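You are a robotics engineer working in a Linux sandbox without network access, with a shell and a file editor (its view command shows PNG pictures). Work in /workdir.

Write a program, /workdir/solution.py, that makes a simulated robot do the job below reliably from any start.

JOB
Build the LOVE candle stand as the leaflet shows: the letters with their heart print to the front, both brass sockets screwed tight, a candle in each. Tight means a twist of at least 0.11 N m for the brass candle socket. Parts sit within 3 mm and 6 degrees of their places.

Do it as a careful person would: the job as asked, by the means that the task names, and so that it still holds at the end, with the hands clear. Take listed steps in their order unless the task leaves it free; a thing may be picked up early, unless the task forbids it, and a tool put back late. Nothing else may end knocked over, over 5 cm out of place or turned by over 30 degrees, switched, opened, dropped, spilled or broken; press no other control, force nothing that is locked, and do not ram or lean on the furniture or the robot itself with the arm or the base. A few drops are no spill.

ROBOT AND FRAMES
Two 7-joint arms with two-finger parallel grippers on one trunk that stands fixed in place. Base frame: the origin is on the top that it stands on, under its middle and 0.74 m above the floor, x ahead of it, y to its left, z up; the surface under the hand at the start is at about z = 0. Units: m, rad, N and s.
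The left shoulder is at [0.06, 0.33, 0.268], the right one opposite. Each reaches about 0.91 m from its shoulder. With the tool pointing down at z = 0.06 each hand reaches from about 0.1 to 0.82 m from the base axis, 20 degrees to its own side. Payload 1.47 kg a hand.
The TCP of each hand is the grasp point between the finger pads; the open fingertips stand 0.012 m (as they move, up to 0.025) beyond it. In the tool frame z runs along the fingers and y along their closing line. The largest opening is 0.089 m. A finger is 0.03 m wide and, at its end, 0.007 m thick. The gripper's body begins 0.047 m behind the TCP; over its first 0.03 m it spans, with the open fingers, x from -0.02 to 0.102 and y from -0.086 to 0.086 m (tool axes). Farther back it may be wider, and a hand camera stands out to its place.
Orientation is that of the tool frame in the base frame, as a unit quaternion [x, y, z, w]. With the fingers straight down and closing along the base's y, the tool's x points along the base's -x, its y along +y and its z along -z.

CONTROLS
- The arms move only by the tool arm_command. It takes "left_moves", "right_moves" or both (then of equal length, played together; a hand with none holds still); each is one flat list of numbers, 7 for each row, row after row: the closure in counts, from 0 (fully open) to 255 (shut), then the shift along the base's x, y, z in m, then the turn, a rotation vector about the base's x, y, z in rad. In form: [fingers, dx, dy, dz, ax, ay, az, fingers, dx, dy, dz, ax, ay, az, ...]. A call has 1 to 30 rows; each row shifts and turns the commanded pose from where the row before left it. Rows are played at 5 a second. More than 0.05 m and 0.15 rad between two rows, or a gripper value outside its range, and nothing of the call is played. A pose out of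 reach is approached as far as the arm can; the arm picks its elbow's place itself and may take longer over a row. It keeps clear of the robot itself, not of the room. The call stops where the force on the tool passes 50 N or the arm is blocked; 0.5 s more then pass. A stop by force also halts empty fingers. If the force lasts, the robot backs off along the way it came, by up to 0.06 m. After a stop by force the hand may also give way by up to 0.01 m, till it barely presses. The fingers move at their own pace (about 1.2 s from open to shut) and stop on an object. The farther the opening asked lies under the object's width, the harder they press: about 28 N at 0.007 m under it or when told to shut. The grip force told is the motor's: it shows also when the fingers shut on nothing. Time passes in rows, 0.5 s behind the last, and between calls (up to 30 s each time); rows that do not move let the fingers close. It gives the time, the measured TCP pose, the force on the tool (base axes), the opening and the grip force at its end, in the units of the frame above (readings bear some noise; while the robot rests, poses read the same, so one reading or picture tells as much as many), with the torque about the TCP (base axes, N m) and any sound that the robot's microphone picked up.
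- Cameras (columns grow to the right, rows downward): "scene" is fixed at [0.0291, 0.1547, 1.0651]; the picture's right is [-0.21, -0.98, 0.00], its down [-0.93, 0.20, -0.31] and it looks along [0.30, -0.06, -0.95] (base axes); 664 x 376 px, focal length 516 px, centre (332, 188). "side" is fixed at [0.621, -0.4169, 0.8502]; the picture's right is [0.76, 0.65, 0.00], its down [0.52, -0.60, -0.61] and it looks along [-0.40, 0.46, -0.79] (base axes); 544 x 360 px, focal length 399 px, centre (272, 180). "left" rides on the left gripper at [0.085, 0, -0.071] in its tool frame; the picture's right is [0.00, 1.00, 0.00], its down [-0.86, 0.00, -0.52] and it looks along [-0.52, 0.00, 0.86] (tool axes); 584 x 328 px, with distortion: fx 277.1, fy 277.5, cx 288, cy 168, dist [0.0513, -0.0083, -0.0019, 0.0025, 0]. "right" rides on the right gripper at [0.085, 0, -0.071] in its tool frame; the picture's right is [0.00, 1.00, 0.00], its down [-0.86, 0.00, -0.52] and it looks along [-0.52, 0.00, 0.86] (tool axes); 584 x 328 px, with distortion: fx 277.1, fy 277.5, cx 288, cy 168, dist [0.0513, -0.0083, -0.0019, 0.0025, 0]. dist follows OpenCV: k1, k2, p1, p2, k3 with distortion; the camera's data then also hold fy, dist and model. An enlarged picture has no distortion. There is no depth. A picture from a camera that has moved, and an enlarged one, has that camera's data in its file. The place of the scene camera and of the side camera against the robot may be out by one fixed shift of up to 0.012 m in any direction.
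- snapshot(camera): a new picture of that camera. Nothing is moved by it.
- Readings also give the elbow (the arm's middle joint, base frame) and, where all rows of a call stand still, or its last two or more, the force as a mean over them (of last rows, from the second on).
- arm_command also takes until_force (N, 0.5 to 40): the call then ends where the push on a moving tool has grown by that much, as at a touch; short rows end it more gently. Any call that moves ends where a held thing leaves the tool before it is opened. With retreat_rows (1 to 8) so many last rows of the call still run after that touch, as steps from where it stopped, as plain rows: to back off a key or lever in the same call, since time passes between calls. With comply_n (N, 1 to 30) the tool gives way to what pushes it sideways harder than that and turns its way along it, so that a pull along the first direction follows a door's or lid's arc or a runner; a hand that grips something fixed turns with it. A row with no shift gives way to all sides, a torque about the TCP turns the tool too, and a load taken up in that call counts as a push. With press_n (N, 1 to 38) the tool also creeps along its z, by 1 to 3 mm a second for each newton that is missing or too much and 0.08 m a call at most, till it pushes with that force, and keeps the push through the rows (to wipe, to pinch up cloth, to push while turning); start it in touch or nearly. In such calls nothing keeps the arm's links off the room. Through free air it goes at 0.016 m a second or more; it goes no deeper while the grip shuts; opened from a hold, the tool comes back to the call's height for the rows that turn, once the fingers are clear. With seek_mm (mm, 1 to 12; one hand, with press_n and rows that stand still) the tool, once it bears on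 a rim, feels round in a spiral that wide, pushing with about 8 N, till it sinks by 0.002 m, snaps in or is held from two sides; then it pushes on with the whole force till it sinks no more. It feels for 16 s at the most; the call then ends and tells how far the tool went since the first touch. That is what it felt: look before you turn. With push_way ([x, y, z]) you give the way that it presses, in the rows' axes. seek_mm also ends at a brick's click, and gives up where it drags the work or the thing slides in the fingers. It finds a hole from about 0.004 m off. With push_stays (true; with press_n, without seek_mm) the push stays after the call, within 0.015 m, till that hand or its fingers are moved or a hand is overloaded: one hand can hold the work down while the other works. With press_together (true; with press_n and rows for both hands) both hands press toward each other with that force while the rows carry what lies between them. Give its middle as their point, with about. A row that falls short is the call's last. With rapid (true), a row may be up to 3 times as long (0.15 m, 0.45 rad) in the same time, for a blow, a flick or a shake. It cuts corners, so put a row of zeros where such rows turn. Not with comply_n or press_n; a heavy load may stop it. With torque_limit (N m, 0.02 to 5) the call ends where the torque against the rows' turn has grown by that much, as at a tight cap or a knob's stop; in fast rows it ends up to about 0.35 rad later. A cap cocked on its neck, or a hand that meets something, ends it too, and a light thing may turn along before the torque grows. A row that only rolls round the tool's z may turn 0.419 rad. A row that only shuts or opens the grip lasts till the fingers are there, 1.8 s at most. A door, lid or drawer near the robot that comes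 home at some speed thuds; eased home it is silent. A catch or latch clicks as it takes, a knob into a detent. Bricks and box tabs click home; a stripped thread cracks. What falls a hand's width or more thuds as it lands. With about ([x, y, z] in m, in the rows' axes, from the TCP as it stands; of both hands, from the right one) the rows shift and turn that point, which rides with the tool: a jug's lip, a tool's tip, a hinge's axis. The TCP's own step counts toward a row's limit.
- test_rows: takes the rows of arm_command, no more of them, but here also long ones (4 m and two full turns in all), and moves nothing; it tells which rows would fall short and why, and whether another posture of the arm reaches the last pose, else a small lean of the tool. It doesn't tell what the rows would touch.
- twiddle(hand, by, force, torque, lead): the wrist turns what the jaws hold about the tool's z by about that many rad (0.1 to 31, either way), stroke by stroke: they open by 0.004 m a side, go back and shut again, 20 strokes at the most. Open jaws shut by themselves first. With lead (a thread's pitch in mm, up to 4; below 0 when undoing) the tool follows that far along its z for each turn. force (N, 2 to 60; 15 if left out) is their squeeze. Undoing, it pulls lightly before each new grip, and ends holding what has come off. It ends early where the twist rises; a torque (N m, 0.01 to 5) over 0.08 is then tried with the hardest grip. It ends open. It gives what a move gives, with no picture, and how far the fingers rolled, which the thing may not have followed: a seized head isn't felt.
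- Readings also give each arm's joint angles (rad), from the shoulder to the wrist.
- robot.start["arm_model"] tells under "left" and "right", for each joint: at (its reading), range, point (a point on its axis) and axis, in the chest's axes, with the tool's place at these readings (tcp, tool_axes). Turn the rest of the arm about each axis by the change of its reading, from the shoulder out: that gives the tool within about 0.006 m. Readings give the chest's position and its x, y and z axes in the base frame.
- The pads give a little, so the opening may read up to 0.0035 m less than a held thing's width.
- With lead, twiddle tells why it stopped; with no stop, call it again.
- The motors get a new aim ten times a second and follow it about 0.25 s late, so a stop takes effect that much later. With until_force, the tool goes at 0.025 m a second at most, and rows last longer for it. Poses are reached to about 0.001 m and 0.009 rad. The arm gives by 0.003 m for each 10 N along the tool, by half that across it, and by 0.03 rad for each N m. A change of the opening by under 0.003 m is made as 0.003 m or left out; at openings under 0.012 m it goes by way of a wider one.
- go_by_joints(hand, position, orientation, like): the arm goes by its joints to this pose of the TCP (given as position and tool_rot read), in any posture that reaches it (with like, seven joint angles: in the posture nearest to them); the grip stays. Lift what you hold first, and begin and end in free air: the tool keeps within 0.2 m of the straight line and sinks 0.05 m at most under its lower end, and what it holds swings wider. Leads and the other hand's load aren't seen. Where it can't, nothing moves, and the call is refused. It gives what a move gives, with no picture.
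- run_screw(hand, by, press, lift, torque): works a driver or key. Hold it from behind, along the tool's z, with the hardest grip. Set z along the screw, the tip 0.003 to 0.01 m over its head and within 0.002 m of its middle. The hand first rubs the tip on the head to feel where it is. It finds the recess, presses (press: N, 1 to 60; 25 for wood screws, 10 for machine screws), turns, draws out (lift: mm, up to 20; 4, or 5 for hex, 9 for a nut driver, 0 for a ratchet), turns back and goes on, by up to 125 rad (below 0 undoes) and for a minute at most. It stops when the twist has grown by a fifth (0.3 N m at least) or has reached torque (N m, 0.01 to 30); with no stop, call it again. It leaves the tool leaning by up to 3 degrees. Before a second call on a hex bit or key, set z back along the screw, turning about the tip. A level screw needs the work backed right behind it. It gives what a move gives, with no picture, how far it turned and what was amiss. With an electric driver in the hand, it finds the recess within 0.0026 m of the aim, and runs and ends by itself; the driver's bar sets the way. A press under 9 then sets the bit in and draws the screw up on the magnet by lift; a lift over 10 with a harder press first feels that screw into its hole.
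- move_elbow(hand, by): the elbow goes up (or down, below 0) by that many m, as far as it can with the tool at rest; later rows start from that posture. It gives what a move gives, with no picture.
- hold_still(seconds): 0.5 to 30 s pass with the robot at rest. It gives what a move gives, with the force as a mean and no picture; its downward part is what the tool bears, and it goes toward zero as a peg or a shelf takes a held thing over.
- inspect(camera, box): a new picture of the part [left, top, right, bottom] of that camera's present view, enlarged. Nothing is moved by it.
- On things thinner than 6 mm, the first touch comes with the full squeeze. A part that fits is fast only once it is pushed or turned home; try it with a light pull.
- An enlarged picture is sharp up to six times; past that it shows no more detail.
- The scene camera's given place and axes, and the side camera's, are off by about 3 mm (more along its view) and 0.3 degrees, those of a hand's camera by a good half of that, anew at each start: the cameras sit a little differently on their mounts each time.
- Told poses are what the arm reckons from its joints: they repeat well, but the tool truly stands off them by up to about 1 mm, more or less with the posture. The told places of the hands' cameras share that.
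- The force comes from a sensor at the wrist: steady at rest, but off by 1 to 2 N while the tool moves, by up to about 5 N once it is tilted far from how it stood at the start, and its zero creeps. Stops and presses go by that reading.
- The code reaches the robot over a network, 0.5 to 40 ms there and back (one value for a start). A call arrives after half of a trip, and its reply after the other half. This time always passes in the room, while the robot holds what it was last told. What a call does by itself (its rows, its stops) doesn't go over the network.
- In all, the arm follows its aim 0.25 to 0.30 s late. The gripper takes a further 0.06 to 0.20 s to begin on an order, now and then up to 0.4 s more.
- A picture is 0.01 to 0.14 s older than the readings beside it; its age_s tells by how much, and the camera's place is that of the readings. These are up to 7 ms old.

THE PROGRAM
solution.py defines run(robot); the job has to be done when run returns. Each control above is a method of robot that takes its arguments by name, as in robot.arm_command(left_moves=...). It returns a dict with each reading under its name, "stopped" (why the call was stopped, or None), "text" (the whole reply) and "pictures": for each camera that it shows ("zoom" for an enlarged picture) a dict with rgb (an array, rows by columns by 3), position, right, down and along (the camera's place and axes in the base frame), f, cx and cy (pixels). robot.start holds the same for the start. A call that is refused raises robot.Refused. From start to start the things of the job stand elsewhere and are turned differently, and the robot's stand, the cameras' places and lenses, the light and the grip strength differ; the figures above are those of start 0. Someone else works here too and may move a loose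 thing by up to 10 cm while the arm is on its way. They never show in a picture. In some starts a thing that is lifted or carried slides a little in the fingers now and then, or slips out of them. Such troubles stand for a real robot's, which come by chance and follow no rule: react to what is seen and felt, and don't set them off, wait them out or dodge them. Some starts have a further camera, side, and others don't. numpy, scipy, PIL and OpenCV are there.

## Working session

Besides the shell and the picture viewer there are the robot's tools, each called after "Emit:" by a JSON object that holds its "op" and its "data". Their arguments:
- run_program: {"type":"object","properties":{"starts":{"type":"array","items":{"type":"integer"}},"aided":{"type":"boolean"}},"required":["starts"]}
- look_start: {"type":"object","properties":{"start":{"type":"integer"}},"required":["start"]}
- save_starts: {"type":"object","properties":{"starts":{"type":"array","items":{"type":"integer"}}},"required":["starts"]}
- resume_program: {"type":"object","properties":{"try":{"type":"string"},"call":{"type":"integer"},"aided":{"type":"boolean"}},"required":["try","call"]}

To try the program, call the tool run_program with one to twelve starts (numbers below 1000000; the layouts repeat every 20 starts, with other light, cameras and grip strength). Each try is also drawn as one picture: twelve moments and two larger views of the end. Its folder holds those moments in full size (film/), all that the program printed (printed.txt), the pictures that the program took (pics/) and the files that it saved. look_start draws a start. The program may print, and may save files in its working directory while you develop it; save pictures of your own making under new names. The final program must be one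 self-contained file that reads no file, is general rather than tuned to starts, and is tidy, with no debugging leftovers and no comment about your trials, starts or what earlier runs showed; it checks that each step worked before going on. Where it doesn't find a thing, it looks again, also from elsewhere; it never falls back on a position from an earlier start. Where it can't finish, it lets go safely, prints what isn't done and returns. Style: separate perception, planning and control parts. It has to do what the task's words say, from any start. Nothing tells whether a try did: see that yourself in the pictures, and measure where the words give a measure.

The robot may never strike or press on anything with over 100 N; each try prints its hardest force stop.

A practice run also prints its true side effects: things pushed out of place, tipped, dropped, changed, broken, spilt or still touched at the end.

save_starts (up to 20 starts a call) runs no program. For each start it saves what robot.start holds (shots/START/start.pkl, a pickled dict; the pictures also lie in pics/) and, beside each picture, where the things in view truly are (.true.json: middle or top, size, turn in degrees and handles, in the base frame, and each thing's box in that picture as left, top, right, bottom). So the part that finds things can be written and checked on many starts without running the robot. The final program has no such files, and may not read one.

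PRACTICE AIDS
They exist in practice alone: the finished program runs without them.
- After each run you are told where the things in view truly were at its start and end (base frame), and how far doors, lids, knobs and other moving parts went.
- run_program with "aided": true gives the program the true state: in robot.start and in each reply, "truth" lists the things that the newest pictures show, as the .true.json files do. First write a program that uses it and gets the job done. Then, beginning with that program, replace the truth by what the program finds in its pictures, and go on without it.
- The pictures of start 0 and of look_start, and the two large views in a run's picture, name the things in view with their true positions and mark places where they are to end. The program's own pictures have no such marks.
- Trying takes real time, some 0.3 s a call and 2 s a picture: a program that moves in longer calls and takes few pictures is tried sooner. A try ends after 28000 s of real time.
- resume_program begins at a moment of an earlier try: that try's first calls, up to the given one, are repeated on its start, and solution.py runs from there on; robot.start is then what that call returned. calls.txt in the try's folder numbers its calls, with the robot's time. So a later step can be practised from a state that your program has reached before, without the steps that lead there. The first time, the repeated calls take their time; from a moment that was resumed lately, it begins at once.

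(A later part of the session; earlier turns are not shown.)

```bash
cd /workdir && cat src/e_planning.py
```

```text
# =============================================================================
# Planning: arm postures
# =============================================================================

class Kinematics:
    """One arm's joints, from the model that the robot gives of itself."""

    LIMIT_MARGINS = np.array([0.9, 0.3, 0.6, 0.3, 0.3, 0.3, 0.45])

    def __init__(self, model, chest):
        self.rest = np.array(model["at"])
        self.low, self.high = np.array(model["range"]).T
        self.points = carry(chest, model["point"])
        self.axes = unit(np.array(model["axis"]) @ chest[:3, :3].T)
        axes = Rotation.from_matrix(np.array(model["tool_axes"]).T).as_matrix()
        self.tool = chest @ frame(axes, model["tcp"])
        self.shoulder = self.points[0]
        self.outward = np.sign(self.shoulder[1])
        self.by_wall = self.outward > 0
        self.elbow_room = max(abs(self.shoulder[1]) + 0.04, self.outward * self.points[3, 1])

    def forward(self, joints):
        """The tool's pose, the places of the elbow and the wrist, and how each joint shifts and turns the tool."""
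        chain, points, axes = np.eye(4), [], []
        for point, axis, angle in zip(self.points, self.axes, joints - self.rest):
            points.append(carry(chain, point))
            axes.append(chain[:3, :3] @ axis)
            spin = cv2.Rodrigues(axis * angle)[0]
            chain = chain @ frame(spin, point - spin @ point)
        tool = chain @ self.tool
        return tool, points[3:5], np.hstack([np.cross(axes, tool[:3, 3] - points), axes]).T

    def strain(self, joints, tool, seed):
        """What a posture lacks: the tool off its pose, joints near their ends or in line, the elbow out of place."""
        reached, (elbow, _), slopes = self.forward(joints)
        twist = cv2.Rodrigues(reached[:3, :3] @ tool[:3, :3].T)[0].ravel()
        near_end = 1 - np.minimum(joints - self.low, self.high - joints) / self.LIMIT_MARGINS
        agility = np.linalg.svd(slopes * np.repeat([1.0, 0.3], 3)[:, None], compute_uv=False)[-1]
        ahead, out, height = (elbow - self.shoulder) * (1, self.outward, 1)
        faults = np.r_[2 * near_end, (0.07 - agility) / 0.025, (out - 0.015) / 0.025, (-0.15 - out) / 0.05,
                       (0.08 - height) / 0.03, self.by_wall * (-0.14 - ahead) / 0.02]
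        return np.r_[(reached[:3, 3] - tool[:3, 3]) / MM, 300 * twist, np.maximum(0, faults),
                     0.5 * joints[2], 0.05 * (joints - seed)]

    def posture(self, tool):
        """The least strained joint angles that hold the tool at its pose, and their cost."""
        fits = [least_squares(self.strain, np.clip(seed, self.low + 0.01, self.high - 0.01), args=(tool, seed),
                              bounds=(self.low, self.high), max_nfev=40, ftol=1e-3) for seed in self._seeds(tool)]
        best = min(fits, key=lambda f: f.cost)
        return best.x, best.cost

    def _seeds(self, tool):
        for swing in (0.8, -0.8):
            joints = np.array([self.axes[0][2] * self.bearing(tool), -0.5, swing, 2.4, 0.0, 1.2, 0.0])
            joints[6] = wrap(self.wrist_sense * (heading_of(tool) - heading_of(self.forward(joints)[0])))
            yield joints

    def trace(self, joints, poses):
        """The postures in which the arm follows the poses: it moves its joints as little as it can."""
        path = [joints]
        for pose in poses:
            for _ in range(3):
                tool, _, slopes = self.forward(joints)
                miss = np.r_[pose[:3, 3] - tool[:3, 3], rotvec(pose @ inverse(tool))]
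                wanted = joints + np.linalg.lstsq(slopes, miss, rcond=0.003)[0]
                free = (wanted > self.low) & (wanted < self.high)
                joints = np.clip(joints + np.linalg.lstsq(slopes * free, miss, rcond=0.003)[0], self.low, self.high)
            path.append(joints)

    def reaches(self, joints, poses):
        return distance(self.forward(self.trace(joints, poses)[-1])[0], poses[-1]) < 3 * MM

    def elbow_excess(self, path, allowance=0.0):
        """How far the elbow gets beyond its room, or beyond where it sets out, in these postures."""
        out = [self.outward * self.forward(joints)[1][0][1] for joints in path]
        return max(out) - max(out[0], self.elbow_room + allowance)

    def spares_wall(self, joints, poses):
        """Whether the elbow stays off the wall, if there is one at its side, while the tool follows the poses."""
        return not self.by_wall or self.elbow_excess(self.trace(joints, poses), 0.03) < 0.01

    def excess(self, joints, poses):
        """The elbow's excess as the tool follows the poses.

        More is added where the tool falls short, or where a joint nears its end: there the elbow may swing round.
        """
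        path = self.trace(joints, poses)
        room = np.minimum(path - self.low, self.high - path).min()
        short = max(distance(self.forward(posture)[0], pose) for posture, pose in zip(path[1:], poses))
        return (max(0.0, self.elbow_excess(path)) + (0.03 + 0.1 * self.by_wall) * ramp(room, 0.1, 0.02)
                + 0.1 * ramp(short, 4 * MM, 10 * MM))

    @property
    def wrist_sense(self):
        """+1 if the last joint turns a tool that points down anticlockwise, else -1."""
        return -np.sign(self.axes[6] @ self.tool[:3, 2])

    def bearing(self, tool):
        return np.arctan2(*(tool[:2, 3] - self.shoulder[:2])[::-1])

    def spin_between(self, tool, joints, goal, goal_joints):
        """The yaw from one pose to the next, the way round that the wrist's range allows."""
        about = self.wrist_sense * (goal_joints[6] - joints[6]) + self.bearing(goal) - self.bearing(tool)
        return about + wrap(heading_of(goal) - heading_of(tool) - about)


# =============================================================================
# Planning: paths that keep clear
# =============================================================================

SLIDE_ROOM, TRAVEL_HEIGHT = 20 * MM, 0.22
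Crossing = collections.namedtuple("Crossing", "excess poses")
Swing = collections.namedtuple("Swing", "leaving arriving posture")


def between(start, goal, spin=None, stride=0.04):
    """Poses along a straight move, each within a row's reach of the last; spin is its yaw."""
    spin = wrap(heading_of(goal) - heading_of(start)) if spin is None else spin
    lean = rotvec(turn(z=-spin) @ goal @ inverse(start))
    way = goal[:3, 3] - start[:3, 3]
    count = int(max(np.linalg.norm(way) / stride, (abs(spin) + np.linalg.norm(lean)) / 0.14)) + 1
    return [frame((turn(z=t * spin) @ turn(*t * lean) @ start)[:3, :3], start[:3, 3] + t * way)
            for t in np.arange(1, count + 1) / count]


def waiting_pose(scene, outward):
    """Where a hand waits: high up, on its own side of the stand."""
    y = 0.3 * outward if scene.stand is None else np.clip(scene.stand.pose[1, 3] + 0.4 * outward, -0.5, 0.5)
    return shift(0.42, y, 0.30) @ pointing_down(np.pi)


class Obstacles:
    """The table, the walls beyond it, its things and the other arm, as points to keep away from.

    The essential ones leave the other arm to the robot's own care, and take the walls a little less cautiously.
    """

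    def __init__(self, scene, things, columns, other_arm=()):
        skins = [carry(pose, shape.skin) for shape, pose in things + columns + list(other_arm)]
        self.points = np.vstack(skins)
        self.on_table = self.points[:sum(len(skin) for skin in skins[:len(things)])]
        self.far_corner, self.bumps = scene.far_corner() + (0 if other_arm else (0.01, 0.03)), scene.bumps
        self.essential = Obstacles(scene, things, columns) if other_arm else self

    def forearm_room(self, elbow, wrist):
        """The least distance from the line of a forearm to the table or a thing on it."""
        return np.linalg.norm(self.on_table[:, None] - np.linspace(wrist, elbow, 6), axis=2).min(initial=wrist[2])

    def clearance(self, tools, opening, load=None, floor=0.0):
        """The least room, up to 3 cm, around the hand and its load over these poses.

        A load is a thing posed in the tool frame. Whatever lies under the floor height is left out.
        """
        bodies = [Thing(make_hand(round(opening / MM)), np.eye(4))] + ([load] if load else [])
        points, least = self.points[self.points[:, 2] >= floor], 0.03
        for tool, (shape, offset) in itertools.product(tools, bodies):
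            corners = carry(tool @ offset, shape.corners)
            least = min(least, (self.far_corner - corners[:, :2]).min(), least if floor else corners[:, 2].min())
            local = carry(inverse(tool @ offset), points)
            local = local[np.linalg.norm(local - shape.middle, axis=1) < shape.radius + 0.03]
            for solid in shape.solids:
                low, high = solid.corners.min(axis=0) - 0.03, solid.corners.max(axis=0) + 0.03
                least = solid.distance(local[np.all((local > low) & (local < high), axis=1)]).min(initial=least)
        return least

    def passage(self, poses, opening, load, lowest):
        """The poses at the lowest height of the TCP at which all is clear, even if the load slides down."""
        best = (-np.inf, None)
        for height in np.arange(lowest, max(lowest, 0.34) + 0.01, 0.015):
            level = [at_height(pose, height) for pose in poses]
            room = self.clearance([raised(pose, -SLIDE_ROOM) for pose in level], opening, load)
            best = max(best, (room, level), key=lambda option: round(option[0], 3))
            if room > 0.016:
                break
        return best[1]


def crossing(kinematics, obstacles, start, joints, goal, lowest, opening, load):
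    """A level way from over start to over goal, as low as can be. It bends away from the robot to spare the elbow."""
    spin, ways = kinematics.spin_between(start, joints, goal, kinematics.posture(goal)[0]), []
    for leaving, arriving in ((0.0, 0.0), (0.3, 0.0), (0.0, 0.3), (0.38, 0.0), (0.38, 0.38)):
        out, back = (shift(x=max(0.0, x - pose[0, 3])) @ pose for x, pose in ((leaving, start), (arriving, goal)))
        poses = between(start, out, stride=0.03) + between(out, back, spin, 0.03) + between(back, goal, stride=0.03)
        poses = obstacles.essential.passage([start] + poses, opening, load, lowest)
        whole = between(start, poses[0]) + poses + between(poses[-1], goal)
        ways.append(Crossing(kinematics.excess(joints, whole), poses))
        if not ways[-1].excess:
            break
    return min(ways, key=lambda way: round(way.excess, 2))


def swing(kinematics, obstacles, start, joints, goal, lowest, opening, load):
    """A way by the joints from over start to over goal, to the posture that leads down to the best one there."""
    goal_joints = kinematics.posture(goal)[0]
    heights = np.arange(lowest, max(lowest, 0.29) + 0.01, 0.03)
    for (around, allowance), height in itertools.product(((obstacles, 0.0), (obstacles.essential, 0.02)), heights):
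        leaving, arriving = (at_height(pose, max(height, pose[2, 3])) for pose in (start, goal))
        first = kinematics.trace(joints, between(start, leaving))[-1]
        last = kinematics.trace(goal_joints, between(goal, arriving))[-1]
        path = np.linspace(first, last, int(np.abs(last - first).max() / 0.12) + 3)
        room = around.clearance([kinematics.forward(joints)[0] for joints in path], opening, load)
        if room > 0.025 and kinematics.elbow_excess(path, allowance) < 0.01:
            return Swing(leaving, arriving, last)
    return None


def viewpoints(kinematics, mount, obstacles, point, standoff, sides):
    """Tool poses that aim the hand's camera at a point from several sides, as far as they can be taken."""
    for side in sides:
        tool = pointing_down(kinematics.bearing(shift(*point)) + np.pi + side)
        camera = tool @ mount
        tool = shift(*(point - standoff * camera[:3, 2] - camera[:3, 3])) @ tool
        if obstacles.clearance([tool], FULL_OPENING) > 0.025 and kinematics.posture(tool)[1] < 1.0:
            yield tool


# =============================================================================
# Planning: how to take a part, where to bring it, and how to turn it
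# =============================================================================

JAW_ROOM, FOREARM_ROOM = 20 * MM, 0.10


@dataclasses.dataclass(eq=False)
class Grasp:
    """The tool's pose in a part's frame, the part's width between the pads, and how much wider the jaws come down."""

    tool: np.ndarray
    width: float
    cost: float
    room: float = JAW_ROOM

    @property
    def opening(self):
        return self.width + self.room


Transfer = collections.namedtuple("Transfer", "cost grasp source target")
Drag = collections.namedtuple("Drag", "cost start end")
NO_TRANSFER, NO_DRAG = Transfer(np.inf, None, None, None), Drag(np.inf, None, None)
SOCKET_GRASP = Grasp(shift(z=32 * MM) @ pointing_down(0), 2 * SOCKET_RADIUS, 0.0)


def upright_grasps(shape):
    """Ways to hold an upright part."""
    if shape is SOCKET:
        return [SOCKET_GRASP]
    if shape is CANDLE:
        return [Grasp(shift(z=85 * MM) @ pointing_down(0), 2 * CANDLE_RADIUS, 0.0)]
    middle = -8 * MM if shape.name == "L" else 0.0
    return [Grasp(shift(middle, 0, 40 * MM + 0.01 * pitch) @ pointing_down(yaw) @ turn(y=pitch),
                  LETTER_THICKNESS, 0.4 * pitch) for pitch in (0.0, 0.25, 0.5) for yaw in (np.pi, 0.0)]


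def fallen_grasps(shape, pose, leans, shares, rooms=(JAW_ROOM,)):
    """Ways to hold a part however it lies, clear of the ground.

    The fingers lean by these angles, and stand off the part's middle by these shares of its length.
    Where the part widens toward a pad's rim it is a wedge, and may be squeezed out.
    """
    corners, length = carry(pose, shape.corners), np.ptp(shape.corners[:, 2])
    across = [unit(np.cross(pose[:3, 2], UP))] if shape.walls and abs(pose[2, 2]) < 0.9 else list(pose[:3, :2].T)
    across += [pose[:3, 2]] * (shape is SOCKET)
    axes = [sign * axis for axis in across if abs(axis[2]) < 0.5 for sign in (1, -1)]
    for share, lean, y in itertools.product(shares, leans, axes):
        x = unit(np.cross(UP, y))
        anchor = carry(pose, shape.middle) + share * length * (pose[:3, 2] if abs(pose[:3, 2] @ y) < 0.5 else x)
        tool = frame(np.column_stack([x, y, np.cross(x, y)]), anchor) @ turn(y=lean) @ shift(z=-10 * MM)
        fingers = carry(tool, make_hand(round(np.ptp(corners @ y) / MM), False).corners)
        tool = raised(tool, max(0.0, corners[:, 2].min() + 2 * MM - fingers[:, 2].min()))
        skin = carry(inverse(tool) @ pose, shape.fine_skin)
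        near = skin[(np.abs(skin[:, 0]) < 17 * MM) & (skin[:, 2] < finger_reach(0.03))]
        pinched = near[(np.abs(near[:, 0]) < 11 * MM) & (near[:, 2] < finger_reach(0.03) - 3 * MM), 1]
        wedge = np.ptp(near[:, 1]) - np.ptp(pinched) if len(pinched) > 40 else np.inf
        if wedge < 4 * MM:
            tool = inverse(pose) @ tool @ shift(y=(near[:, 1].max() + near[:, 1].min()) / 2)
            cost = 2.5 * abs(share - 0.2) + 0.3 * abs(lean - 0.4) + 12 * ramp(wedge, 0.5 * MM, 2 * MM)
            yield from (Grasp(tool, np.ptp(near[:, 1]), cost + (room < JAW_ROOM), room) for room in rooms)


def alike(shape, pose):
    """The poses that are the same to a part: an upright round one may be turned about its axis."""
    return [pose @ turn(z=yaw) for yaw in np.arange(24 if shape.walls and abs(pose[2, 2]) > 0.9 else 1) * np.pi / 12]


def descent(tool):
    return [raised(tool, height) for height in (0.0, 0.02, 0.045, 0.07, 0.11)]


def has_room(obstacles, tool, opening):
    return all(obstacles.clearance([pose], opening) > 1 * MM for pose in descent(tool))


def hand_cost(kinematics, obstacles, tool, opening):
    """How awkward it is to come down to this pose with the jaws open; infinite if it cannot be done."""
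    if not has_room(obstacles, tool, opening):
        return np.inf
    way, (joints, cost) = descent(tool), kinematics.posture(tool)
    if cost > 4.0 or not kinematics.reaches(joints, between(tool, at_height(tool, TRAVEL_HEIGHT + 0.02))):
        return np.inf
    if obstacles.forearm_room(*kinematics.forward(joints)[1]) < FOREARM_ROOM:
        return np.inf
    tight = ramp(obstacles.clearance(way, opening, floor=0.04), 0.02, 0.0)
    bumped = sum(gap(tool, bump) < 0.02 and angle_between(tool, bump) < 0.6 for bump in obstacles.bumps)
    return cost + 0.02 * joints[6] ** 2 + tight + 5 * bumped + 30 * kinematics.excess(joints, way)


def fitting(obstacles, poses, grasps):
    """The grasps for which there is room at one of the part's poses, the best first."""
    return (grasp for grasp in sorted(grasps, key=lambda g: g.cost)
            if any(has_room(obstacles, pose @ grasp.tool, grasp.opening) for pose in poses))


def handiest(kinematics, obstacles, poses, grasp):
    """Of the part's poses, the one at which this grasp is least awkward, after its cost."""
    costs = [hand_cost(kinematics, obstacles, pose @ grasp.tool, grasp.opening) for pose in poses]
    return min(zip(costs, poses), key=lambda option: option[0], default=(np.inf, None))


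def plan_transfer(kinematics, obstacles, part, targets, grasps):
    """The best way for one arm to take a part and bring it to one of the target poses."""
    best = NO_TRANSFER
    for grasp in itertools.islice(fitting(obstacles, targets, grasps), 10):
        if grasp.cost >= best.cost:
            break
        taking, source = handiest(kinematics, obstacles, alike(*part), grasp)
        if grasp.cost + taking >= best.cost:
            continue
        leaving, target = handiest(kinematics, obstacles, targets, grasp)
        cost = grasp.cost + taking + leaving
        if cost < best.cost:
            start, goal = source @ grasp.tool, raised(target @ grasp.tool, 0.015)
            way = crossing(kinematics, obstacles, start, kinematics.posture(start)[0], goal,
                           max(start[2, 3], goal[2, 3]) + 0.03, grasp.width, Thing(part.shape, inverse(grasp.tool)))
            best = min(best, Transfer(cost + 30 * way.excess, grasp, source, target), key=lambda t: t.cost)
    return best


def free_spots(scene, kinematics, obstacles, count=5):
    """Places on the bare table within an arm's easy reach, with as much room around them as can be had."""
    ys = [thing.middle[1] for thing in scene.boards() + [scene.stand]]
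    spots = np.array(list(itertools.product(np.arange(0.14, 0.52, 0.02), np.arange(min(ys), max(ys) + 0.01, 0.02))))
    room = KDTree(obstacles.points[obstacles.points[:, 2] < 0.2, :2]).query(spots)[0]
    reach = np.linalg.norm(spots - kinematics.shoulder[:2], axis=1)
    usable = (room > 0.045) & (reach > 0.24) & (kinematics.outward * (spots[:, 1] - ys[-1]) > -0.1)
    merit, chosen = np.where(usable, np.minimum(room, 0.09) - 0.05 * np.abs(spots[:, 1] - ys[-1]), -np.inf), []
    while len(chosen) < count and np.isfinite(merit.max()):
        chosen.append(spots[merit.argmax()])
        merit[np.linalg.norm(spots - chosen[-1], axis=1) < 0.08] = -np.inf
    return chosen


def on_spots(shape, attitude, spots):
    """Poses of a part in this attitude on the table at the spots, facing eight ways."""
    places = [(x, y, 0, yaw) for x, y in spots for yaw in np.arange(8) * np.pi / 4]
    return list(spread_over(shape, grounded(shape, attitude), np.reshape(places, (-1, 4))))


def plan_righting(kinematics, obstacles, part, spots):
    """A transfer that stands a fallen part up, or else lays it down where that can be done next."""
    def rights(grasp):
        return grasp.tool[2, 2] < -0.45

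    def awkwardness(pose):
        best = sorted(filter(rights, fallen_grasps(shape, pose, [0.7], shares)), key=lambda grasp: grasp.cost)[:2]
        return min([10.0] + [hand_cost(kinematics, obstacles, pose @ grasp.tool, grasp.opening) for grasp in best])

    shape, pose = part
    leans, shares = np.arange(-0.6, 1.1, 0.2), (-0.4, -0.2, 0.0, 0.2, 0.35, 0.48)
    grasps = list(fitting(obstacles, alike(*part)[::3], fallen_grasps(shape, pose, leans, shares, (JAW_ROOM, 9 * MM))))
    plan = plan_transfer(kinematics, obstacles, part, on_spots(shape, np.eye(4), spots), filter(rights, grasps))
    if plan.cost < 10 or not grasps:
        return plan
    lowered = turn(*(tilt_of(pose) - np.pi / 2) * unit(np.cross(pose[:3, 2], UP))) @ pose
    lying = on_spots(shape, lowered if abs(pose[2, 2]) < 0.9 else turn(x=np.pi / 2), spots)
    for then, target in sorted(zip(map(awkwardness, lying), lying), key=lambda option: option[0])[:8]:
        if 10 + then < plan.cost - 1:
            other = plan_transfer(kinematics, obstacles, part, [raised(target, 15 * MM)], grasps)
            plan = min(plan, other._replace(cost=10 + then + other.cost), key=lambda p: p.cost)
    return plan


def plan_drag(kinematics, obstacles, part):
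    """Where to press the shut fingers on a part that is hemmed in, and where to draw them to make room around it."""
    def drawback(way):
        return 0.1 * np.linalg.norm(way) - min(around.query((skin + way)[:, :2])[0].min(), 0.04)

    skin, heights, floor = carry(part.pose, part.shape.skin), obstacles.points[:, 2], part.bottom + 3 * MM
    around = KDTree(obstacles.points[(heights > floor) & (heights < 0.2), :2])
    spot = skin.mean(axis=0)
    spot[2] = skin[np.linalg.norm((skin - spot)[:, :2], axis=1) < 12 * MM, 2].max()
    tools = [shift(*spot) @ pointing_down(yaw) @ turn(y=lean) @ shift(z=-finger_reach(0.0))
             for yaw in np.arange(12) * np.pi / 6 for lean in (0.0, 0.3, -0.3)]
    starts = [(hand_cost(kinematics, obstacles, tool, 0.0) + np.pi - tilt_of(tool), tool) for tool in tools]
    starts = sorted((start for start in starts if np.isfinite(start[0])), key=lambda start: start[0])
    ways = [carry(turn(z=yaw), (length, 0, 0)) for yaw in np.arange(16) * np.pi / 8 for length in (0.02, 0.04, 0.06)]
    for way, (cost, tool) in itertools.product(sorted(ways, key=drawback), starts):
        load, path = Thing(part.shape, inverse(tool) @ part.pose), between(tool, shift(*way) @ tool, stride=0.01)
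        at_first = min(0.0, obstacles.clearance([tool], 0.0, load, floor))
        if (obstacles.clearance(path, 0.0, load, floor) > at_first - 1 * MM
                and np.isfinite(hand_cost(kinematics, obstacles, path[-1], 0.0))):
            return Drag(cost + 100 * drawback(way), tool, path[-1])
    return NO_DRAG


def screwing_arc(kinematics, obstacles, position):
    """The heading at which a clockwise stroke about a position starts, and how far it may turn."""
    step, opening = np.pi / 12, SOCKET_GRASP.opening
    headings = kinematics.bearing(shift(*position)) + np.pi + np.arange(9, -10, -1) * step
    clear = [obstacles.clearance([shift(*position) @ pointing_down(h)], opening, floor=0.04) > 8 * MM for h in headings]
    for steps in range(15, 3, -1):
        starts = [k for k in range(len(headings) - steps) if all(clear[k:k + steps + 1])]
        if starts:
            return headings[starts[len(starts) // 2]], steps * step
    return None
```

```bash
cd /workdir && cat src/g_control.py src/h_skills.py
```

```text
# =============================================================================
# Control: one arm with its gripper and camera
# =============================================================================

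class Setback(Exception):
    """A step did not go as planned. The place, if known, is where a part has gone astray."""

    def __init__(self, message, place=None):
        super().__init__(message)
        self.place = place


class Arm:
    """Moves one hand and takes its pictures. The readings are shared between both arms."""

    MAX_ROWS = 30

    def __init__(self, robot, readings, side):
        self.robot, self.readings, self.side = robot, readings, side
        chest = frame(np.array(readings["chest axes"]).T, readings["chest position"])
        self.kinematics = Kinematics(readings["arm_model"][side], chest)
        self.outward = self.kinematics.outward
        self.aim, self.closure, self.load, self.load_width = self.tool, 0.0, None, 0.0
        self.mount_error, self.calibrated = np.eye(4), False
        wide = View(readings["pictures"][side])
        self.mount, self.wide = inverse(self.tool) @ wide.told, wide

    def _reading(self, name):
        return np.array(self.readings[f"{self.side}_{name}"])

    @property
    def tool(self):
        return frame(Rotation.from_quat(self._reading("tool_rot")).as_matrix(), self._reading("position"))

    @property
    def joints(self):
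        return self._reading("joint angles")

    @property
    def elbow(self):
        return self._reading("elbow")

    @property
    def opening(self):
        return float(self._reading("width"))

    @property
    def force(self):
        return self._reading("ft_force")

    @property
    def twist(self):
        return self._reading("torque")[2]

    @property
    def held(self):
        """The load as a thing in the base frame."""
        return Thing(self.load.shape, self.tool @ self.load.pose)

    def _order(self, control, **arguments):
        """Calls one of the robot's moves, and tells why it stopped, if it did."""
        reply = control(**arguments)
        self.readings.update({k: v for k, v in reply.items() if k != "pictures"})
        if self.load and self.opening < self.load_width - 6 * MM:
            lost, self.load, self.aim = self.held, None, self.tool
            raise Setback(f"the {lost.shape.name} has slipped out of the fingers", lost.middle)
        return reply["stopped"]

    def _rows(self, start, poses):
        steps = [np.r_[self.closure, b[:3, 3] - a[:3, 3], rotvec(b @ inverse(a))]
                 for a, b in zip([start] + poses, poses)]
        return {f"{self.side}_moves": np.concatenate(steps).tolist()}

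    def follow(self, poses, **options):
        """Plays a row for each pose, and tells why it stopped, if it did.

        The joints settle a little off their aim, so the aim is only drawn toward the reading.
        """
        for k in range(0, len(poses), self.MAX_ROWS):
            part = poses[k:k + self.MAX_ROWS]
            if not self.kinematics.spares_wall(self.joints, part):
                raise Setback(f"the {self.side} elbow would come too near the wall")
            stopped = self._order(self.robot.arm_command, **self._rows(self.aim, part), **options)
            if stopped or distance(part[-1], self.tool) > 2 * MM or angle_between(part[-1], self.tool) > 0.03:
                self.aim = self.tool
            else:
                self.aim = midway(part[-1], self.tool, 0.3)
            if stopped or distance(part[-1], self.tool) > 10 * MM:
                return stopped
        return None

    def _is_at(self, goal):
        return distance(goal, self.tool) < 5 * MM and angle_between(goal, self.tool) < 0.05

    def _check_arrival(self, goal, stopped=None):
        if stopped or not self._is_at(goal):
            raise Setback(f"the {self.side} hand did not get there: {stopped or 'out of reach'}")

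    def move(self, *goals, stride=0.04):
        """Goes straight from goal to goal, or raises a Setback."""
        legs = zip((self.aim,) + goals, goals)
        poses = [pose for leg in legs for pose in between(*leg, stride=stride)]
        goal, stopped = goals[-1], self.follow(poses + [goals[-1]])
        if not stopped and not self._is_at(goal) and distance(goal, self.tool) < 0.02:
            stopped = self.follow(between(self.aim, goal, stride=stride) + [goal])
        self._check_arrival(goal, stopped)

    def feel_down(self, goal, force=5, stride=4 * MM):
        """Goes to the goal slowly, and tells whether something stopped it."""
        touched = self.follow(between(self.aim, goal, stride=stride), until_force=force) is not None
        if not touched:
            self._check_arrival(goal)
        return touched

    def rest(self, rows=2, **options):
        return self.follow([self.aim] * rows, **options)

    def set_opening(self, opening):
        self.closure = float(np.clip(255 * (1 - opening / FULL_OPENING), 0, 255))
        self.rest(1)

    def go_by_joints(self, goal, posture):
        """Goes to the goal in this posture, and tells whether the robot has found a way."""
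        orientation = Rotation.from_matrix(goal[:3, :3]).as_quat()
        try:
            stopped = self._order(self.robot.go_by_joints, hand=self.side, position=goal[:3, 3].tolist(),
                                  orientation=orientation.tolist(), like=posture.tolist())
        except self.robot.Refused:
            return False
        self.aim = self.tool
        if stopped:
            raise Setback(f"the {self.side} hand did not get there: {stopped}")
        return True

    def look(self, point=None, radius=None):
        """The hand camera's whole picture, or the part of it around a point, enlarged.

        The camera's told place shifts a little against the tool's; a load keeps its place before the camera.
        """
        if point is None:
            picture = self.robot.snapshot(camera=self.side)["pictures"][self.side]
        else:
            self.wide.pose = self.tool @ self.mount @ self.mount_error
            size = self.wide.size
            share = np.clip(2 * radius * self.wide.pixels_per_metre(point) / size[1], 0.2, 0.95)
            corner = np.clip(self.wide.project(point) - share * size / 2, 0, (1 - share) * size)
            box = [int(v) for v in np.r_[corner, corner + share * size]]
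            picture = self.robot.inspect(camera=self.side, box=box)["pictures"]["zoom"]
        view = View(picture, self.mount_error, [(make_hand(round(self.opening / MM), False), self.tool)])
        before, self.mount = self.mount, inverse(self.tool) @ view.told
        if self.load:
            self.load.pose = self.mount @ inverse(before) @ self.load.pose
        return view


# =============================================================================
# Control: travelling, taking, putting in and screwing
# =============================================================================

TIGHT = 0.16
ON_TABLE = np.array([3 * MM, 3 * MM, 0, 0, 0, 0.03])
IN_SEAT = np.array([0.7 * MM, 0.7 * MM, 0.7 * MM, 0.02, 0.02, 0.02])
TRIAL_OFFSETS = [side * MM * np.array(offset) for offset, side in itertools.product(
    [(0, 0), (1.2, 0), (2.4, 0), (0.6, 0.8), (0.6, -0.8), (3.6, 0), (1.8, 0.8), (1.8, -0.8)], (1, -1))]


class Hand(Arm):
    """An arm that works on the things of a scene."""

    def __init__(self, robot, readings, side, scene):
        super().__init__(robot, readings, side)
        self.scene, self.load_is_seated = scene, False

    def obstacles(self, without=()):
        """The things on the table, the robot's own columns, and the other arm where it waits."""
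        (x, y, _), waiting = self.kinematics.shoulder, waiting_pose(self.scene, -self.outward)
        columns = [Thing(COLUMN, shift(*place)) for place in ((0, 0), (x, y), (x, -y))]
        other_arm = [Thing(WAITING_ARM, placed(x, -y, 0, np.arctan2(waiting[1, 3] + y, waiting[0, 3] - x))),
                     Thing(make_hand(round(FULL_OPENING / MM)), waiting)]
        return Obstacles(self.scene, self.scene.things(without), columns, other_arm)

    def cross(self, goal, lowest=0.0):
        """Goes up and across to over the goal: with a load low and straight, else by the joints."""
        def plan(planner):
            return planner(self.kinematics, obstacles, self.aim, self.joints, goal, height, self.opening, self.load)

        obstacles, far = self.obstacles(), self.load is None and gap(self.aim, goal) > 0.05
        height = TRAVEL_HEIGHT if far else max(lowest, goal[2, 3], self.aim[2, 3])
        by_joints = plan(swing) if self.load is None or plan(crossing).excess > 0.01 else None
        if by_joints and by_joints.leaving[2, 3] > self.aim[2, 3] + 2 * MM:
            self.move(by_joints.leaving)
        if not (by_joints and self.go_by_joints(by_joints.arriving, by_joints.posture)):
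            self.move(*plan(crossing).poses)

    def travel(self, goal):
        self.cross(goal)
        if distance(self.aim, goal) > 2 * MM:
            self.move(goal, stride=0.025)

    def wait_aside(self):
        goal = waiting_pose(self.scene, self.outward)
        if distance(goal, self.aim) > 0.03:
            self.travel(goal)

    def align(self, offset, goal):
        """Corrects the hand's level place and its turn till a frame that rides with the tool is over the goal."""
        for _ in range(4):
            pose = self.tool @ offset
            if gap(pose, goal) < 0.35 * MM and angle_between(pose, goal) < 0.012:
                return
            self.aim = midway(self.tool, self.aim, 0.5)
            self.move(at_height(goal, pose[2, 3]) @ inverse(offset))

    def refit(self, thing, views, spread, least=0.5):
        """Updates a thing's pose from new views, if they show it about where it was."""
        blockers = self.scene.things([thing]) + ([self.held] if self.load else [])
        seen = track(views, thing, spread, blockers)
        if seen.support < least:
            raise Setback(f"the {thing.shape.name} is not where it was", thing.middle)
        thing.pose = seen.pose

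    def refit_load(self, view=None, fitter=fit_held):
        """Updates how the part sits in the fingers."""
        shape = self.load.shape
        view = view or self.look(self.held.middle, shape.radius + (0.025 if shape is SOCKET else 0.01))
        seen = fitter(view, self.held, self.tool, [thing for thing in self.scene.things() if thing.shape not in BOARDS])
        if shape is SOCKET and seen.support < 0.4:
            raise Setback("the socket does not show in the fingers")
        self.load.pose = inverse(self.tool) @ seen.pose

    def surround(self, part, tool):
        """Feels its way down till the open fingers are around a part."""
        if self.feel_down(tool) and self.tool[2, 3] > tool[2, 3] + 3 * MM:
            self.scene.bumps.append(tool)
            raise Setback(f"the hand met something beside the {part.shape.name}", part.middle)

    def grip(self, part, grasp):
        self.set_opening(0.0)
        if abs(self.opening - grasp.width) > 5 * MM:
            self.set_opening(grasp.opening)
            raise Setback(f"the fingers missed the {part.shape.name}", part.middle)
        self.load, self.load_width = Thing(part.shape, inverse(self.tool) @ part.pose), self.opening

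    def take(self, part, grasp):
        """Comes down around an upright part, looking at it again on the way, and grips it."""
        def tool_over(room):
            return at_height(part.pose @ grasp.tool, part.top + room)

        spread = ON_TABLE * (1, 1, 0, 0, 0, not part.shape.walls)
        self.set_opening(grasp.opening)
        self.cross(part.pose @ grasp.tool, part.top + 0.04)
        self.refit(part, [self.look(part.middle, part.shape.radius + 0.04)], spread)
        self.move(at_height(tool_over(0), self.aim[2, 3]), tool_over(0.04), stride=0.025)
        above = self.look(part.middle, 1.3 * part.shape.radius)
        self.refit(part, [above], spread)
        self.move(tool_over(0.04))
        self.surround(part, part.pose @ grasp.tool)
        self.refit(part, [above, self.look(part.middle, part.shape.radius)], spread / 4)
        self.align(np.eye(4), part.pose @ grasp.tool)
        self.grip(part, grasp)
        self.scene.loose.remove(part)
        self.refit_load()

    def take_fallen(self, part, grasp):
        """Comes down around a part that lies as it has just been seen, and grips it."""
        tool = part.pose @ grasp.tool
        self.set_opening(grasp.opening)
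        self.cross(tool, part.top + 0.05)
        self.move(at_height(tool, part.top + 0.05), stride=0.025)
        self.surround(part, tool)
        self.grip(part, grasp)
        self.scene.loose.remove(part)

    def drag(self, part, plan):
        """Presses the shut fingers lightly on a part and draws it along. Gives its likely place then."""
        self.set_opening(0.0)
        self.cross(plan.start, plan.start[2, 3] + 0.04)
        self.move(raised(plan.start, 0.03), stride=0.025)
        if not (self.feel_down(raised(plan.start, 8 * MM))
                or self.feel_down(raised(plan.start, -6 * MM), stride=1.5 * MM)):
            raise Setback(f"the fingers do not feel the {part.shape.name}", part.middle)
        self.scene.loose.remove(part)
        self.move(raised(self.tool, -1.5 * MM))
        self.follow(between(self.aim, at_height(plan.end, self.aim[2, 3]), stride=4 * MM), until_force=20)
        self.move(raised(self.aim, 0.02), stride=5 * MM)
        return part.middle + (plan.end - plan.start)[:3, 3]

    def lift(self):
        self.move(raised(self.aim, 0.025), stride=6 * MM)

    def set_down(self, target):
        """Brings the load to a pose on the table, lowers it till it bears, and lets go."""
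        tool = target @ inverse(self.load.pose)
        self.cross(tool, tool[2, 3] + 0.04)
        if not self.feel_down(raised(tool, 0.01)):
            self.feel_down(raised(tool, -0.025), force=3, stride=1.5 * MM)
        return self.let_go()

    def carry_to(self, seat, turned):
        """Brings the load to just over its seat; a round part is turned as given."""
        def tool_at(height):
            return raised(self.scene.seat_pose(seat) @ turned, height) @ inverse(self.load.pose)

        obstacles = self.obstacles()
        height = next((h for h in np.arange(seat.entry + 0.04, 0.15, 0.01)
                       if obstacles.clearance([tool_at(h)], self.opening, self.load) > 0.02), 0.15)
        self.cross(tool_at(0), tool_at(height)[2, 3])
        self.refit_load()
        self.refit(self.scene.stand, [self.look()], ON_TABLE, 0.6)
        self.move(at_height(tool_at(height), self.aim[2, 3]), tool_at(height), stride=0.02)
        if self.feel_down(tool_at(seat.entry + 6 * MM)):
            self.move(raised(self.tool, seat.entry + 6 * MM), stride=5 * MM)

    def lower(self, seat, turned, offset):
        """Lowers the load, offset along the tool's x and y, till it bears. Gives its height over the seat then."""
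        goal = shift(*self.tool[:2, :2] @ offset) @ self.scene.seat_pose(seat) @ turned
        self.align(self.load.pose, goal)
        if not self.feel_down(raised(self.aim, goal[2, 3] - 8 * MM - self.held.pose[2, 3]), stride=1.5 * MM):
            raise Setback(f"the {seat.name} meets nothing where its seat should be")
        return self.held.pose[2, 3] - goal[2, 3]

    def gauge(self, seat, turned):
        """Sets the load on the rim of its seat, which tells how far it has slid down in the fingers."""
        slide = self.lower(seat, turned, (0, 13 * MM)) - seat.entry
        self.load.pose = inverse(self.tool) @ raised(self.held.pose, -slide)
        self.move(raised(self.tool, 6 * MM), stride=5 * MM)
        if seat.shape is not CANDLE:
            self.refit_load(self.look(self.scene.seat_pose(seat)[:3, 3], 0.055), fit_tipped)

    def put_in(self, seat, turned):
        """Lines the load up with its seat and lowers it; a socket only as far as its thread."""
        for trial, offset in enumerate(TRIAL_OFFSETS):
            view = self.look(self.scene.seat_pose(seat)[:3, 3], 0.055)
            self.refit_load(None if seat.shape is CANDLE else view)
            self.refit(self.scene.stand, [view], ON_TABLE / 5, 0.3)
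            if self.lower(seat, turned, offset) < max(seat.play, seat.entry - 5 * MM):
                self.load_is_seated = True
                return
            self.move(raised(self.tool, seat.entry + 4 * MM), stride=5 * MM)
            if seat.shape is not SOCKET and trial % 3 == 0:
                self.gauge(seat, turned)
        raise Setback(f"the {seat.name} does not go in")

    def release(self, room=0.8 * JAW_ROOM):
        part, self.load = self.held, None
        self.set_opening(self.opening + room)
        return part

    def let_go(self):
        """Opens the fingers and draws them off the part."""
        part, self.load_is_seated = self.release(), False
        self.move(raised(self.aim, max(0.02, part.top + 0.04 - self.aim[2, 3])), stride=0.01)
        return part

    def check_seat(self, seat):
        """Looks down at a seat whose part has just been let go."""
        part = Thing(seat.shape, self.scene.seat_pose(seat))
        self.refit(part, [self.look(part.middle, part.shape.radius)], IN_SEAT)
        if not self.scene.is_in(seat, part):
            raise Setback(f"the {seat.name} does not sit in its seat", part.middle)

    def roll(self, angle, axis, way=(0, 0, 0), **options):
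        """Turns the hand about an upright axis through a pose, and shifts it meanwhile."""
        count = int(abs(angle) / (0.27 if np.pi - tilt_of(self.aim) < 0.025 else 0.14)) + 1
        about = shift(*axis[:3, 3])
        return self.follow([shift(*t * np.array(way)) @ about @ turn(z=t * angle) @ inverse(about) @ self.aim
                            for t in np.arange(1, count + 1) / count], **options)

    def steady_twist(self):
        readings = []
        for _ in range(3):
            self.rest(1)
            readings.append(self.twist)
        return np.mean(readings)

    def follow_stand(self, seat, socket):
        """Finds the stand again by the socket on it: it creeps while that is turned."""
        stand, view = self.scene.stand, self.look(socket.middle, 0.06)
        socket.pose = shift(*socket.pose[:3, 3])
        self.refit(socket, [view], np.array([1.5 * MM, 1.5 * MM, 0.5 * MM, 0, 0, 0]))
        stand.pose = shift(*(socket.pose - self.scene.seat_pose(seat))[:2, 3]) @ stand.pose
        stand.pose = fit([view], STAND, stand.pose, (0.3 * MM, 0.3 * MM, 0, 0, 0, 0.03), 2 * MM,
                         [socket] + self.scene.things([stand]), shift(*socket.pose[:3, 3])).pose

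    def regrip(self, seat, heading):
        """Opens, turns back to the heading, centres the hand on the socket and grips again."""
        socket = self.release(12 * MM)
        self.roll((heading - heading_of(self.aim) + 0.5) % (2 * np.pi) - 0.5, socket.pose)
        self.follow_stand(seat, socket)
        tool = placed(*socket.pose[:3, 3], heading) @ SOCKET_GRASP.tool
        self.move(tool)
        self.align(np.eye(4), tool)
        self.grip(socket, SOCKET_GRASP)

    def tighten(self, idle):
        """Turns on in small steps while reading the twist, and tells whether it is tight."""
        twists = []
        for _ in range(12):
            self.roll(-0.035, self.held.pose)
            twists.append(self.steady_twist() - idle)
            if len(twists) > 1 and np.mean(twists[-2:]) >= TIGHT:
                return True
        return False

    def screw(self, seat, heading, arc):
        """Turns the socket that stands on its thread, stroke by stroke, till it is tight."""
        stroke, home, self.load_is_seated = arc - 0.3, self.held.pose, True
        for _ in range(int((THREAD_LENGTH / THREAD_PITCH + 3) * 2 * np.pi / stroke)):
            idle = self.steady_twist()
            way = np.r_[np.clip((home - self.held.pose)[:2, 3], -2 * MM, 2 * MM), -THREAD_PITCH * stroke / (2 * np.pi)]
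            if self.roll(-stroke, self.held.pose, way, torque_limit=0.1) and self.tighten(idle):
                break
            self.regrip(seat, heading)
        else:
            raise Setback(f"the {seat.name} does not get tight")
        socket = self.let_go()
        self.follow_stand(seat, socket)
        if socket.pose[2, 3] > STAND_TOP + 2 * MM:
            raise Setback(f"the {seat.name} has stuck on its thread")

    def park_load(self):
        """Stands or lays the load on a free spot; if it gets to none, sets it down right where it is."""
        obstacles, grasp = self.obstacles(), Grasp(inverse(self.load.pose), self.opening, 0.0)
        spots = free_spots(self.scene, self.kinematics, obstacles)
        for attitude in (np.eye(4), self.held.pose):
            cost, target = handiest(self.kinematics, obstacles, on_spots(self.load.shape, attitude, spots), grasp)
            try:
                if np.isfinite(cost):
                    return self.set_down(target)
            except Setback:
                if self.load is None:
                    raise
        return self.set_down(grounded(*self.held))

    def rise(self, height):
        """Goes straight up, or, where the arm cannot, slantwise away from the robot."""
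        try:
            self.move(at_height(self.aim, height), stride=0.02)
        except Setback:
            self.move(shift(x=max(0.08, height - self.aim[2, 3])) @ at_height(self.aim, height), stride=0.02)

    def withdraw(self):
        """Ends with empty fingers, well over the table. Gives the part that it had to park, if any."""
        self.aim = self.tool
        if self.load and self.load_is_seated:
            self.let_go()
        self.load_is_seated = False
        if self.aim[2, 3] < 0.2:
            self.rise(0.2)
        return self.park_load() if self.load else None
```

```bash
cd /workdir && cat t_fake.py | head -120; ls runs | tail -8; cat src/d_finder.py | sed -n 175,273p
```

```text
"""kinematics-only rehearsal of the job"""
from t_right import *
import core, traceback
np.set_printoptions(precision=2,suppress=True,linewidth=200)
class Fake:
    Refused=KeyError
    def __init__(s,job): s.job=job; s.H={h.side:h for h in job.hands}; s.notes=[]; s.room=(1,''); s.elbow=0; s.tag=''; s.skip=[]
    def put(s,side,q):
        h=s.H[side]; K=h.kinematics; T,(e,_),_=K.forward(q); s.elbow=max(s.elbow,K.by_wall*(e[1]-K.elbow_room))
        return {side+'_position':T[:3,3],side+'_tool_rot':Rotation.from_matrix(T[:3,:3]).as_quat(),side+'_joint angles':q,side+'_elbow':e,'stopped':None}
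    def arm_command(s,left_moves=None,right_moves=None,**o):
        side='left' if left_moves else 'right'; h=s.H[side]; rows=np.reshape(left_moves or right_moves,(-1,7)); T=h.aim; P=[]
        for r in rows:
            if np.linalg.norm(r[1:4])>0.05 or np.linalg.norm(r[4:])>0.42: raise KeyError('long row')
            T=frame((turn(*r[4:])@T)[:3,:3],T[:3,3]+r[1:4]); P.append(T)
        path=h.kinematics.trace(h.joints,P); K=h.kinematics
        for q in path: r=s.put(side,q)
        if K.by_wall and np.minimum(path-K.low,K.high-path).min()<0.02 and len(rows)>1: s.notes.append(f'limit:{s.tag}')
        if not h.load: r[side+'_width']=FULL_OPENING*(1-rows[-1,0]/255)
        return r
    def go_by_joints(s,hand,position,orientation,like):
        h=s.H[hand]; T=frame(Rotation.from_quat(orientation).as_matrix(),position)
        return s.put(hand,h.kinematics.trace(np.array(like),[T,T])[-1])
def patch(F):
    H=core.Hand; no=lambda *a,**k:None
    H.look=H.refit=H.refit_load=H.check_seat=H.follow_stand=no
    def grip(self,part,grasp):
        self.closure=255; self.readings[self.side+'_width']=grasp.width; self.load,self.load_width=Thing(part.shape,inverse(self.tool)@part.pose),grasp.width
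    def lower(self,seat,turned,offset): self.move(self.scene.seat_pose(seat)@turned@inverse(self.load.pose)); return 0
    def screw(self,seat,heading,arc):
        self.roll(-(arc-0.3),self.held.pose); self.regrip(seat,heading); self.roll(-np.random.rand()*(arc-.3),self.held.pose); self.let_go()
    H.grip,H.lower,H.screw=grip,lower,screw
    def swing_(*a):
        r=SW(*a)
        if r is None: F.notes.append(f'noswing{"L" if a[-1] else ""}:{"lr"[int(a[0].outward<0)]}:{F.tag}')
        return r
    core.swing=swing_
SW=core.swing
def play(i):
    rng=np.random.default_rng(i); job=setup(i%20); sc=job.scene; F=Fake(job); patch(F); t=time.time(); o=f'{i} '
    for h in job.hands: h.robot=F; h.readings.update(F.put(h.side,h.joints)); h.aim=h.tool
    d=shift(*rng.normal(size=2)*0.003)
    for th in sc.things(): th.pose=d@th.pose
    sc.stand.pose=sc.stand.pose@placed(*rng.normal(size=2)*0.004,0,rng.normal()*0.01)
    moved=None
    if i//20%2:
        for _ in range(200):
            th=([sc.stand]*2+[p for p in sc.loose if p.shape is SOCKET])[rng.integers(4)]; a=rng.random()*6.28; r=rng.uniform(.03,.1)
            new=Thing(th.shape,shift(r*np.cos(a),r*np.sin(a))@th.pose@turn(z=rng.normal()*0.2))
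            if th.shape is SOCKET: new.pose[2,3]=ground_under(new.middle[None],sc.boards())[0]
            P=carry(new.pose,new.shape.skin); P=P[P[:,2]>new.bottom+0.002]
            if P[:,0].min()>0.13 and all(min(so.distance(carry(inverse(p),P)).min() for so in sh.solids)>1e-3 for sh,p in sc.things([th])): th.pose=new.pose; o+=f'[{th.shape.name} {th.middle[:2]}] '; break
    S=job.surveyor
    def sweep(shape,place):
        for _ in itertools.islice(S.tour(S.hands_for(place)[0],place,(-.7,.7,0,1.6,-1.6)),2): pass
        sc.loose.append(Thing(shape,grounded(shape,LAST[0]))); F.notes.append('aside:'+shape.name)
    LAST=[None]; sd=SD
    def set_down(self,target): LAST[0]=target; return sd(self,raised(target,0.025))
    core.Hand.set_down=set_down; S.sweep=sweep
    try:
        F.tag='survey'; S.overview()
        for b in sc.boards():
            n=len(list(itertools.islice(S.tour(S.hands_for(b.middle)[0],b.middle+0.04*UP,(-.7,.7,0,1.6,-1.6)),3)))
            if n<3: F.notes.append(f'views{n}')
        for seat in SEATS:
            F.tag=seat.name.replace('letter ','').replace(' by the ',''); job.fill(seat); o+=''.join(h.side[0] for h in job.hands if job.attempts[seat,h])
            if rng.random()<0.25:
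                F.tag+='+look'
                for h in job.hands: h.withdraw()
                S.overview()
        F.tag='end'; job.finish=None
        for h in job.hands: h.withdraw()
        for h in job.hands: h.wait_aside()
    except (Setback,KeyError) as e: o+=f' !!! {F.tag}: {e} @'+'>'.join(f.name for f in traceback.extract_tb(e.__traceback__)[1:])
    return o+f' elbow{F.elbow*1e3:.0f} '+' '.join(dict.fromkeys(F.notes))+f' {time.time()-t:.0f}s'
SD=core.Hand.set_down
if __name__=='__main__':
    with Pool(2) as p:
        for o in p.imap(play,range(int(sys.argv[1]),int(sys.argv[2]))): print(o,flush=True)
044_start311
045_start302
046_start319
046_start324
046_start326
046_start327
046_start328
046_start335
    """Whether the hearts are on the side that the pose takes for the front; None if no view tells."""
    spots = np.array(list(itertools.product(np.arange(-25, 26, 2) * MM, [0], np.arange(3, 71, 2) * MM)))
    spots = spots[np.min([s.distance(spots) for s in letter.solids], axis=0) < -2.5 * MM]
    spots = spots[(letter.name != "O") | (np.hypot(spots[:, 0], spots[:, 2] - 39 * MM) > 20 * MM)]
    votes = 0.0
    for view in views:
        toward = unit(carry(inverse(pose), view.pose[:3, 3]) - letter.middle)[1]
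        face = carry(pose, spots + (0, np.sign(toward) * LETTER_THICKNESS / 2, 0))
        face = face[view.unblocked(face, blockers, 2 * MM)]
        if abs(toward) > 0.2 and len(face) > 0.4 * len(spots):
            green = np.log(sample(view.smooth, view.project(face)[None])[0, :, 1] + 1)
            printed = np.mean(green > np.percentile(green, 40) + 0.25) > 0.07
            votes += -toward if printed else toward
    return None if abs(votes) < 0.2 else votes > 0


# =============================================================================
# Perception: a part in the fingers, as that hand's camera shows it
# =============================================================================

IN_FINGERS = np.array([0.5 * MM, 0.7 * MM, 0.7 * MM, 0.012, 0.008, 0.012])
SLID_IN_FINGERS = np.array([1.2 * MM, 0.7 * MM, 1.5 * MM, 0.012, 0.025, 0.012])
TIPPED_IN_FINGERS = np.array([1.2 * MM, 0.7 * MM, 0.4 * MM, 0.006, 0.03, 0.006])


def fit_held(view, held, tool, blockers):
    """A socket's whole pose, also if it has slid down; of a letter or candle, only its sideways place."""
    if held.shape is not SOCKET:
        return fit([view], *held, IN_FINGERS * (0, 1, 0, 0.5, 0, 0.5), 1.5 * MM, blockers, tool)
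    seen = fit([view], *held, IN_FINGERS, 2 * MM, blockers, tool)
    if seen.support < 0.8:
        slid = max((fit([view], SOCKET, raised(held.pose, -drop), SLID_IN_FINGERS, 2 * MM, blockers, tool)
                    for drop in np.arange(-3, 28, 2) * MM), key=lambda s: s.support)
        seen = slid if slid.support > seen.support + 0.1 else seen
    return seen


def fit_tipped(view, held, tool, blockers):
    """The pose of a letter that may have tipped between the pads. The height of its foot is known."""
    pivot, foot = frame(tool[:3, :3], held.middle), held.bottom
    guesses = [raised(grounded(held.shape, pivot @ turn(y=tip) @ inverse(pivot) @ held.pose), foot)
               for tip in np.linspace(-0.24, 0.24, 13)]
    seen = max((fit([view], held.shape, guess, TIPPED_IN_FINGERS, 2 * MM, blockers, pivot) for guess in guesses),
               key=lambda s: s.support - 0.5 * angle_between(s.pose, held.pose))
    return seen if seen.support > 0.75 else held


# =============================================================================
# Perception: what is known of the table
# =============================================================================

class Scene:
    """The things seen so far. Parts on the stand are kept by their seats, and go where the stand goes.

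    Bumps are the tool poses on the way to which a hand has met something unforeseen.
    """

    def __init__(self):
        self.stand, self.fixtures, self.loose, self.filled, self.bumps = None, [], [], [], []

    def seat_pose(self, seat):
        return self.stand.pose @ seat.pose

    def things(self, without=()):
        mounted = [Thing(seat.shape, self.seat_pose(seat)) for seat in self.filled]
        everything = [self.stand] * (self.stand is not None) + self.fixtures + self.loose + mounted
        return [thing for thing in everything if not any(thing is other for other in without)]

    def beside(self, part):
        """The other loose parts that are within a finger's width of this one."""
        skin = KDTree(carry(part.pose, part.shape.skin))
        return [other for other in self.loose
                if other is not part and skin.query(carry(other.pose, other.shape.skin))[0].min() < 0.03]

    def bumped_at(self, part):
        return any(gap(bump, shift(*part.middle)) < part.shape.radius + 0.01 for bump in self.bumps)

    def boards(self):
        return [thing for thing in self.fixtures if thing.shape in BOARDS]

    def far_corner(self):
        """How far ahead and to the left the room is known to be free: somewhat beyond the things on the table."""
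        reaches = [carry(pose, shape.corners)[:, :2].max(axis=0) for shape, pose in self.fixtures]
        return np.max(reaches + [(0.66, 0.33)], axis=0) + (0.02, 0.15)

    def missing(self):
        """The shapes of the parts that are neither in their seats nor known to lie about."""
        shapes = [seat.shape for seat in SEATS if seat not in self.filled]
        for part in self.loose:
            shapes.remove(part.shape)
        return shapes

    def is_in(self, seat, part):
        """Whether the part has entered this seat."""
        offset = inverse(self.seat_pose(seat)) @ part.pose
        return (part.shape is seat.shape and gap(offset, np.eye(4)) < 3 * MM
                and offset[2, 3] < seat.play and tilt_of(offset) < 0.09)
```

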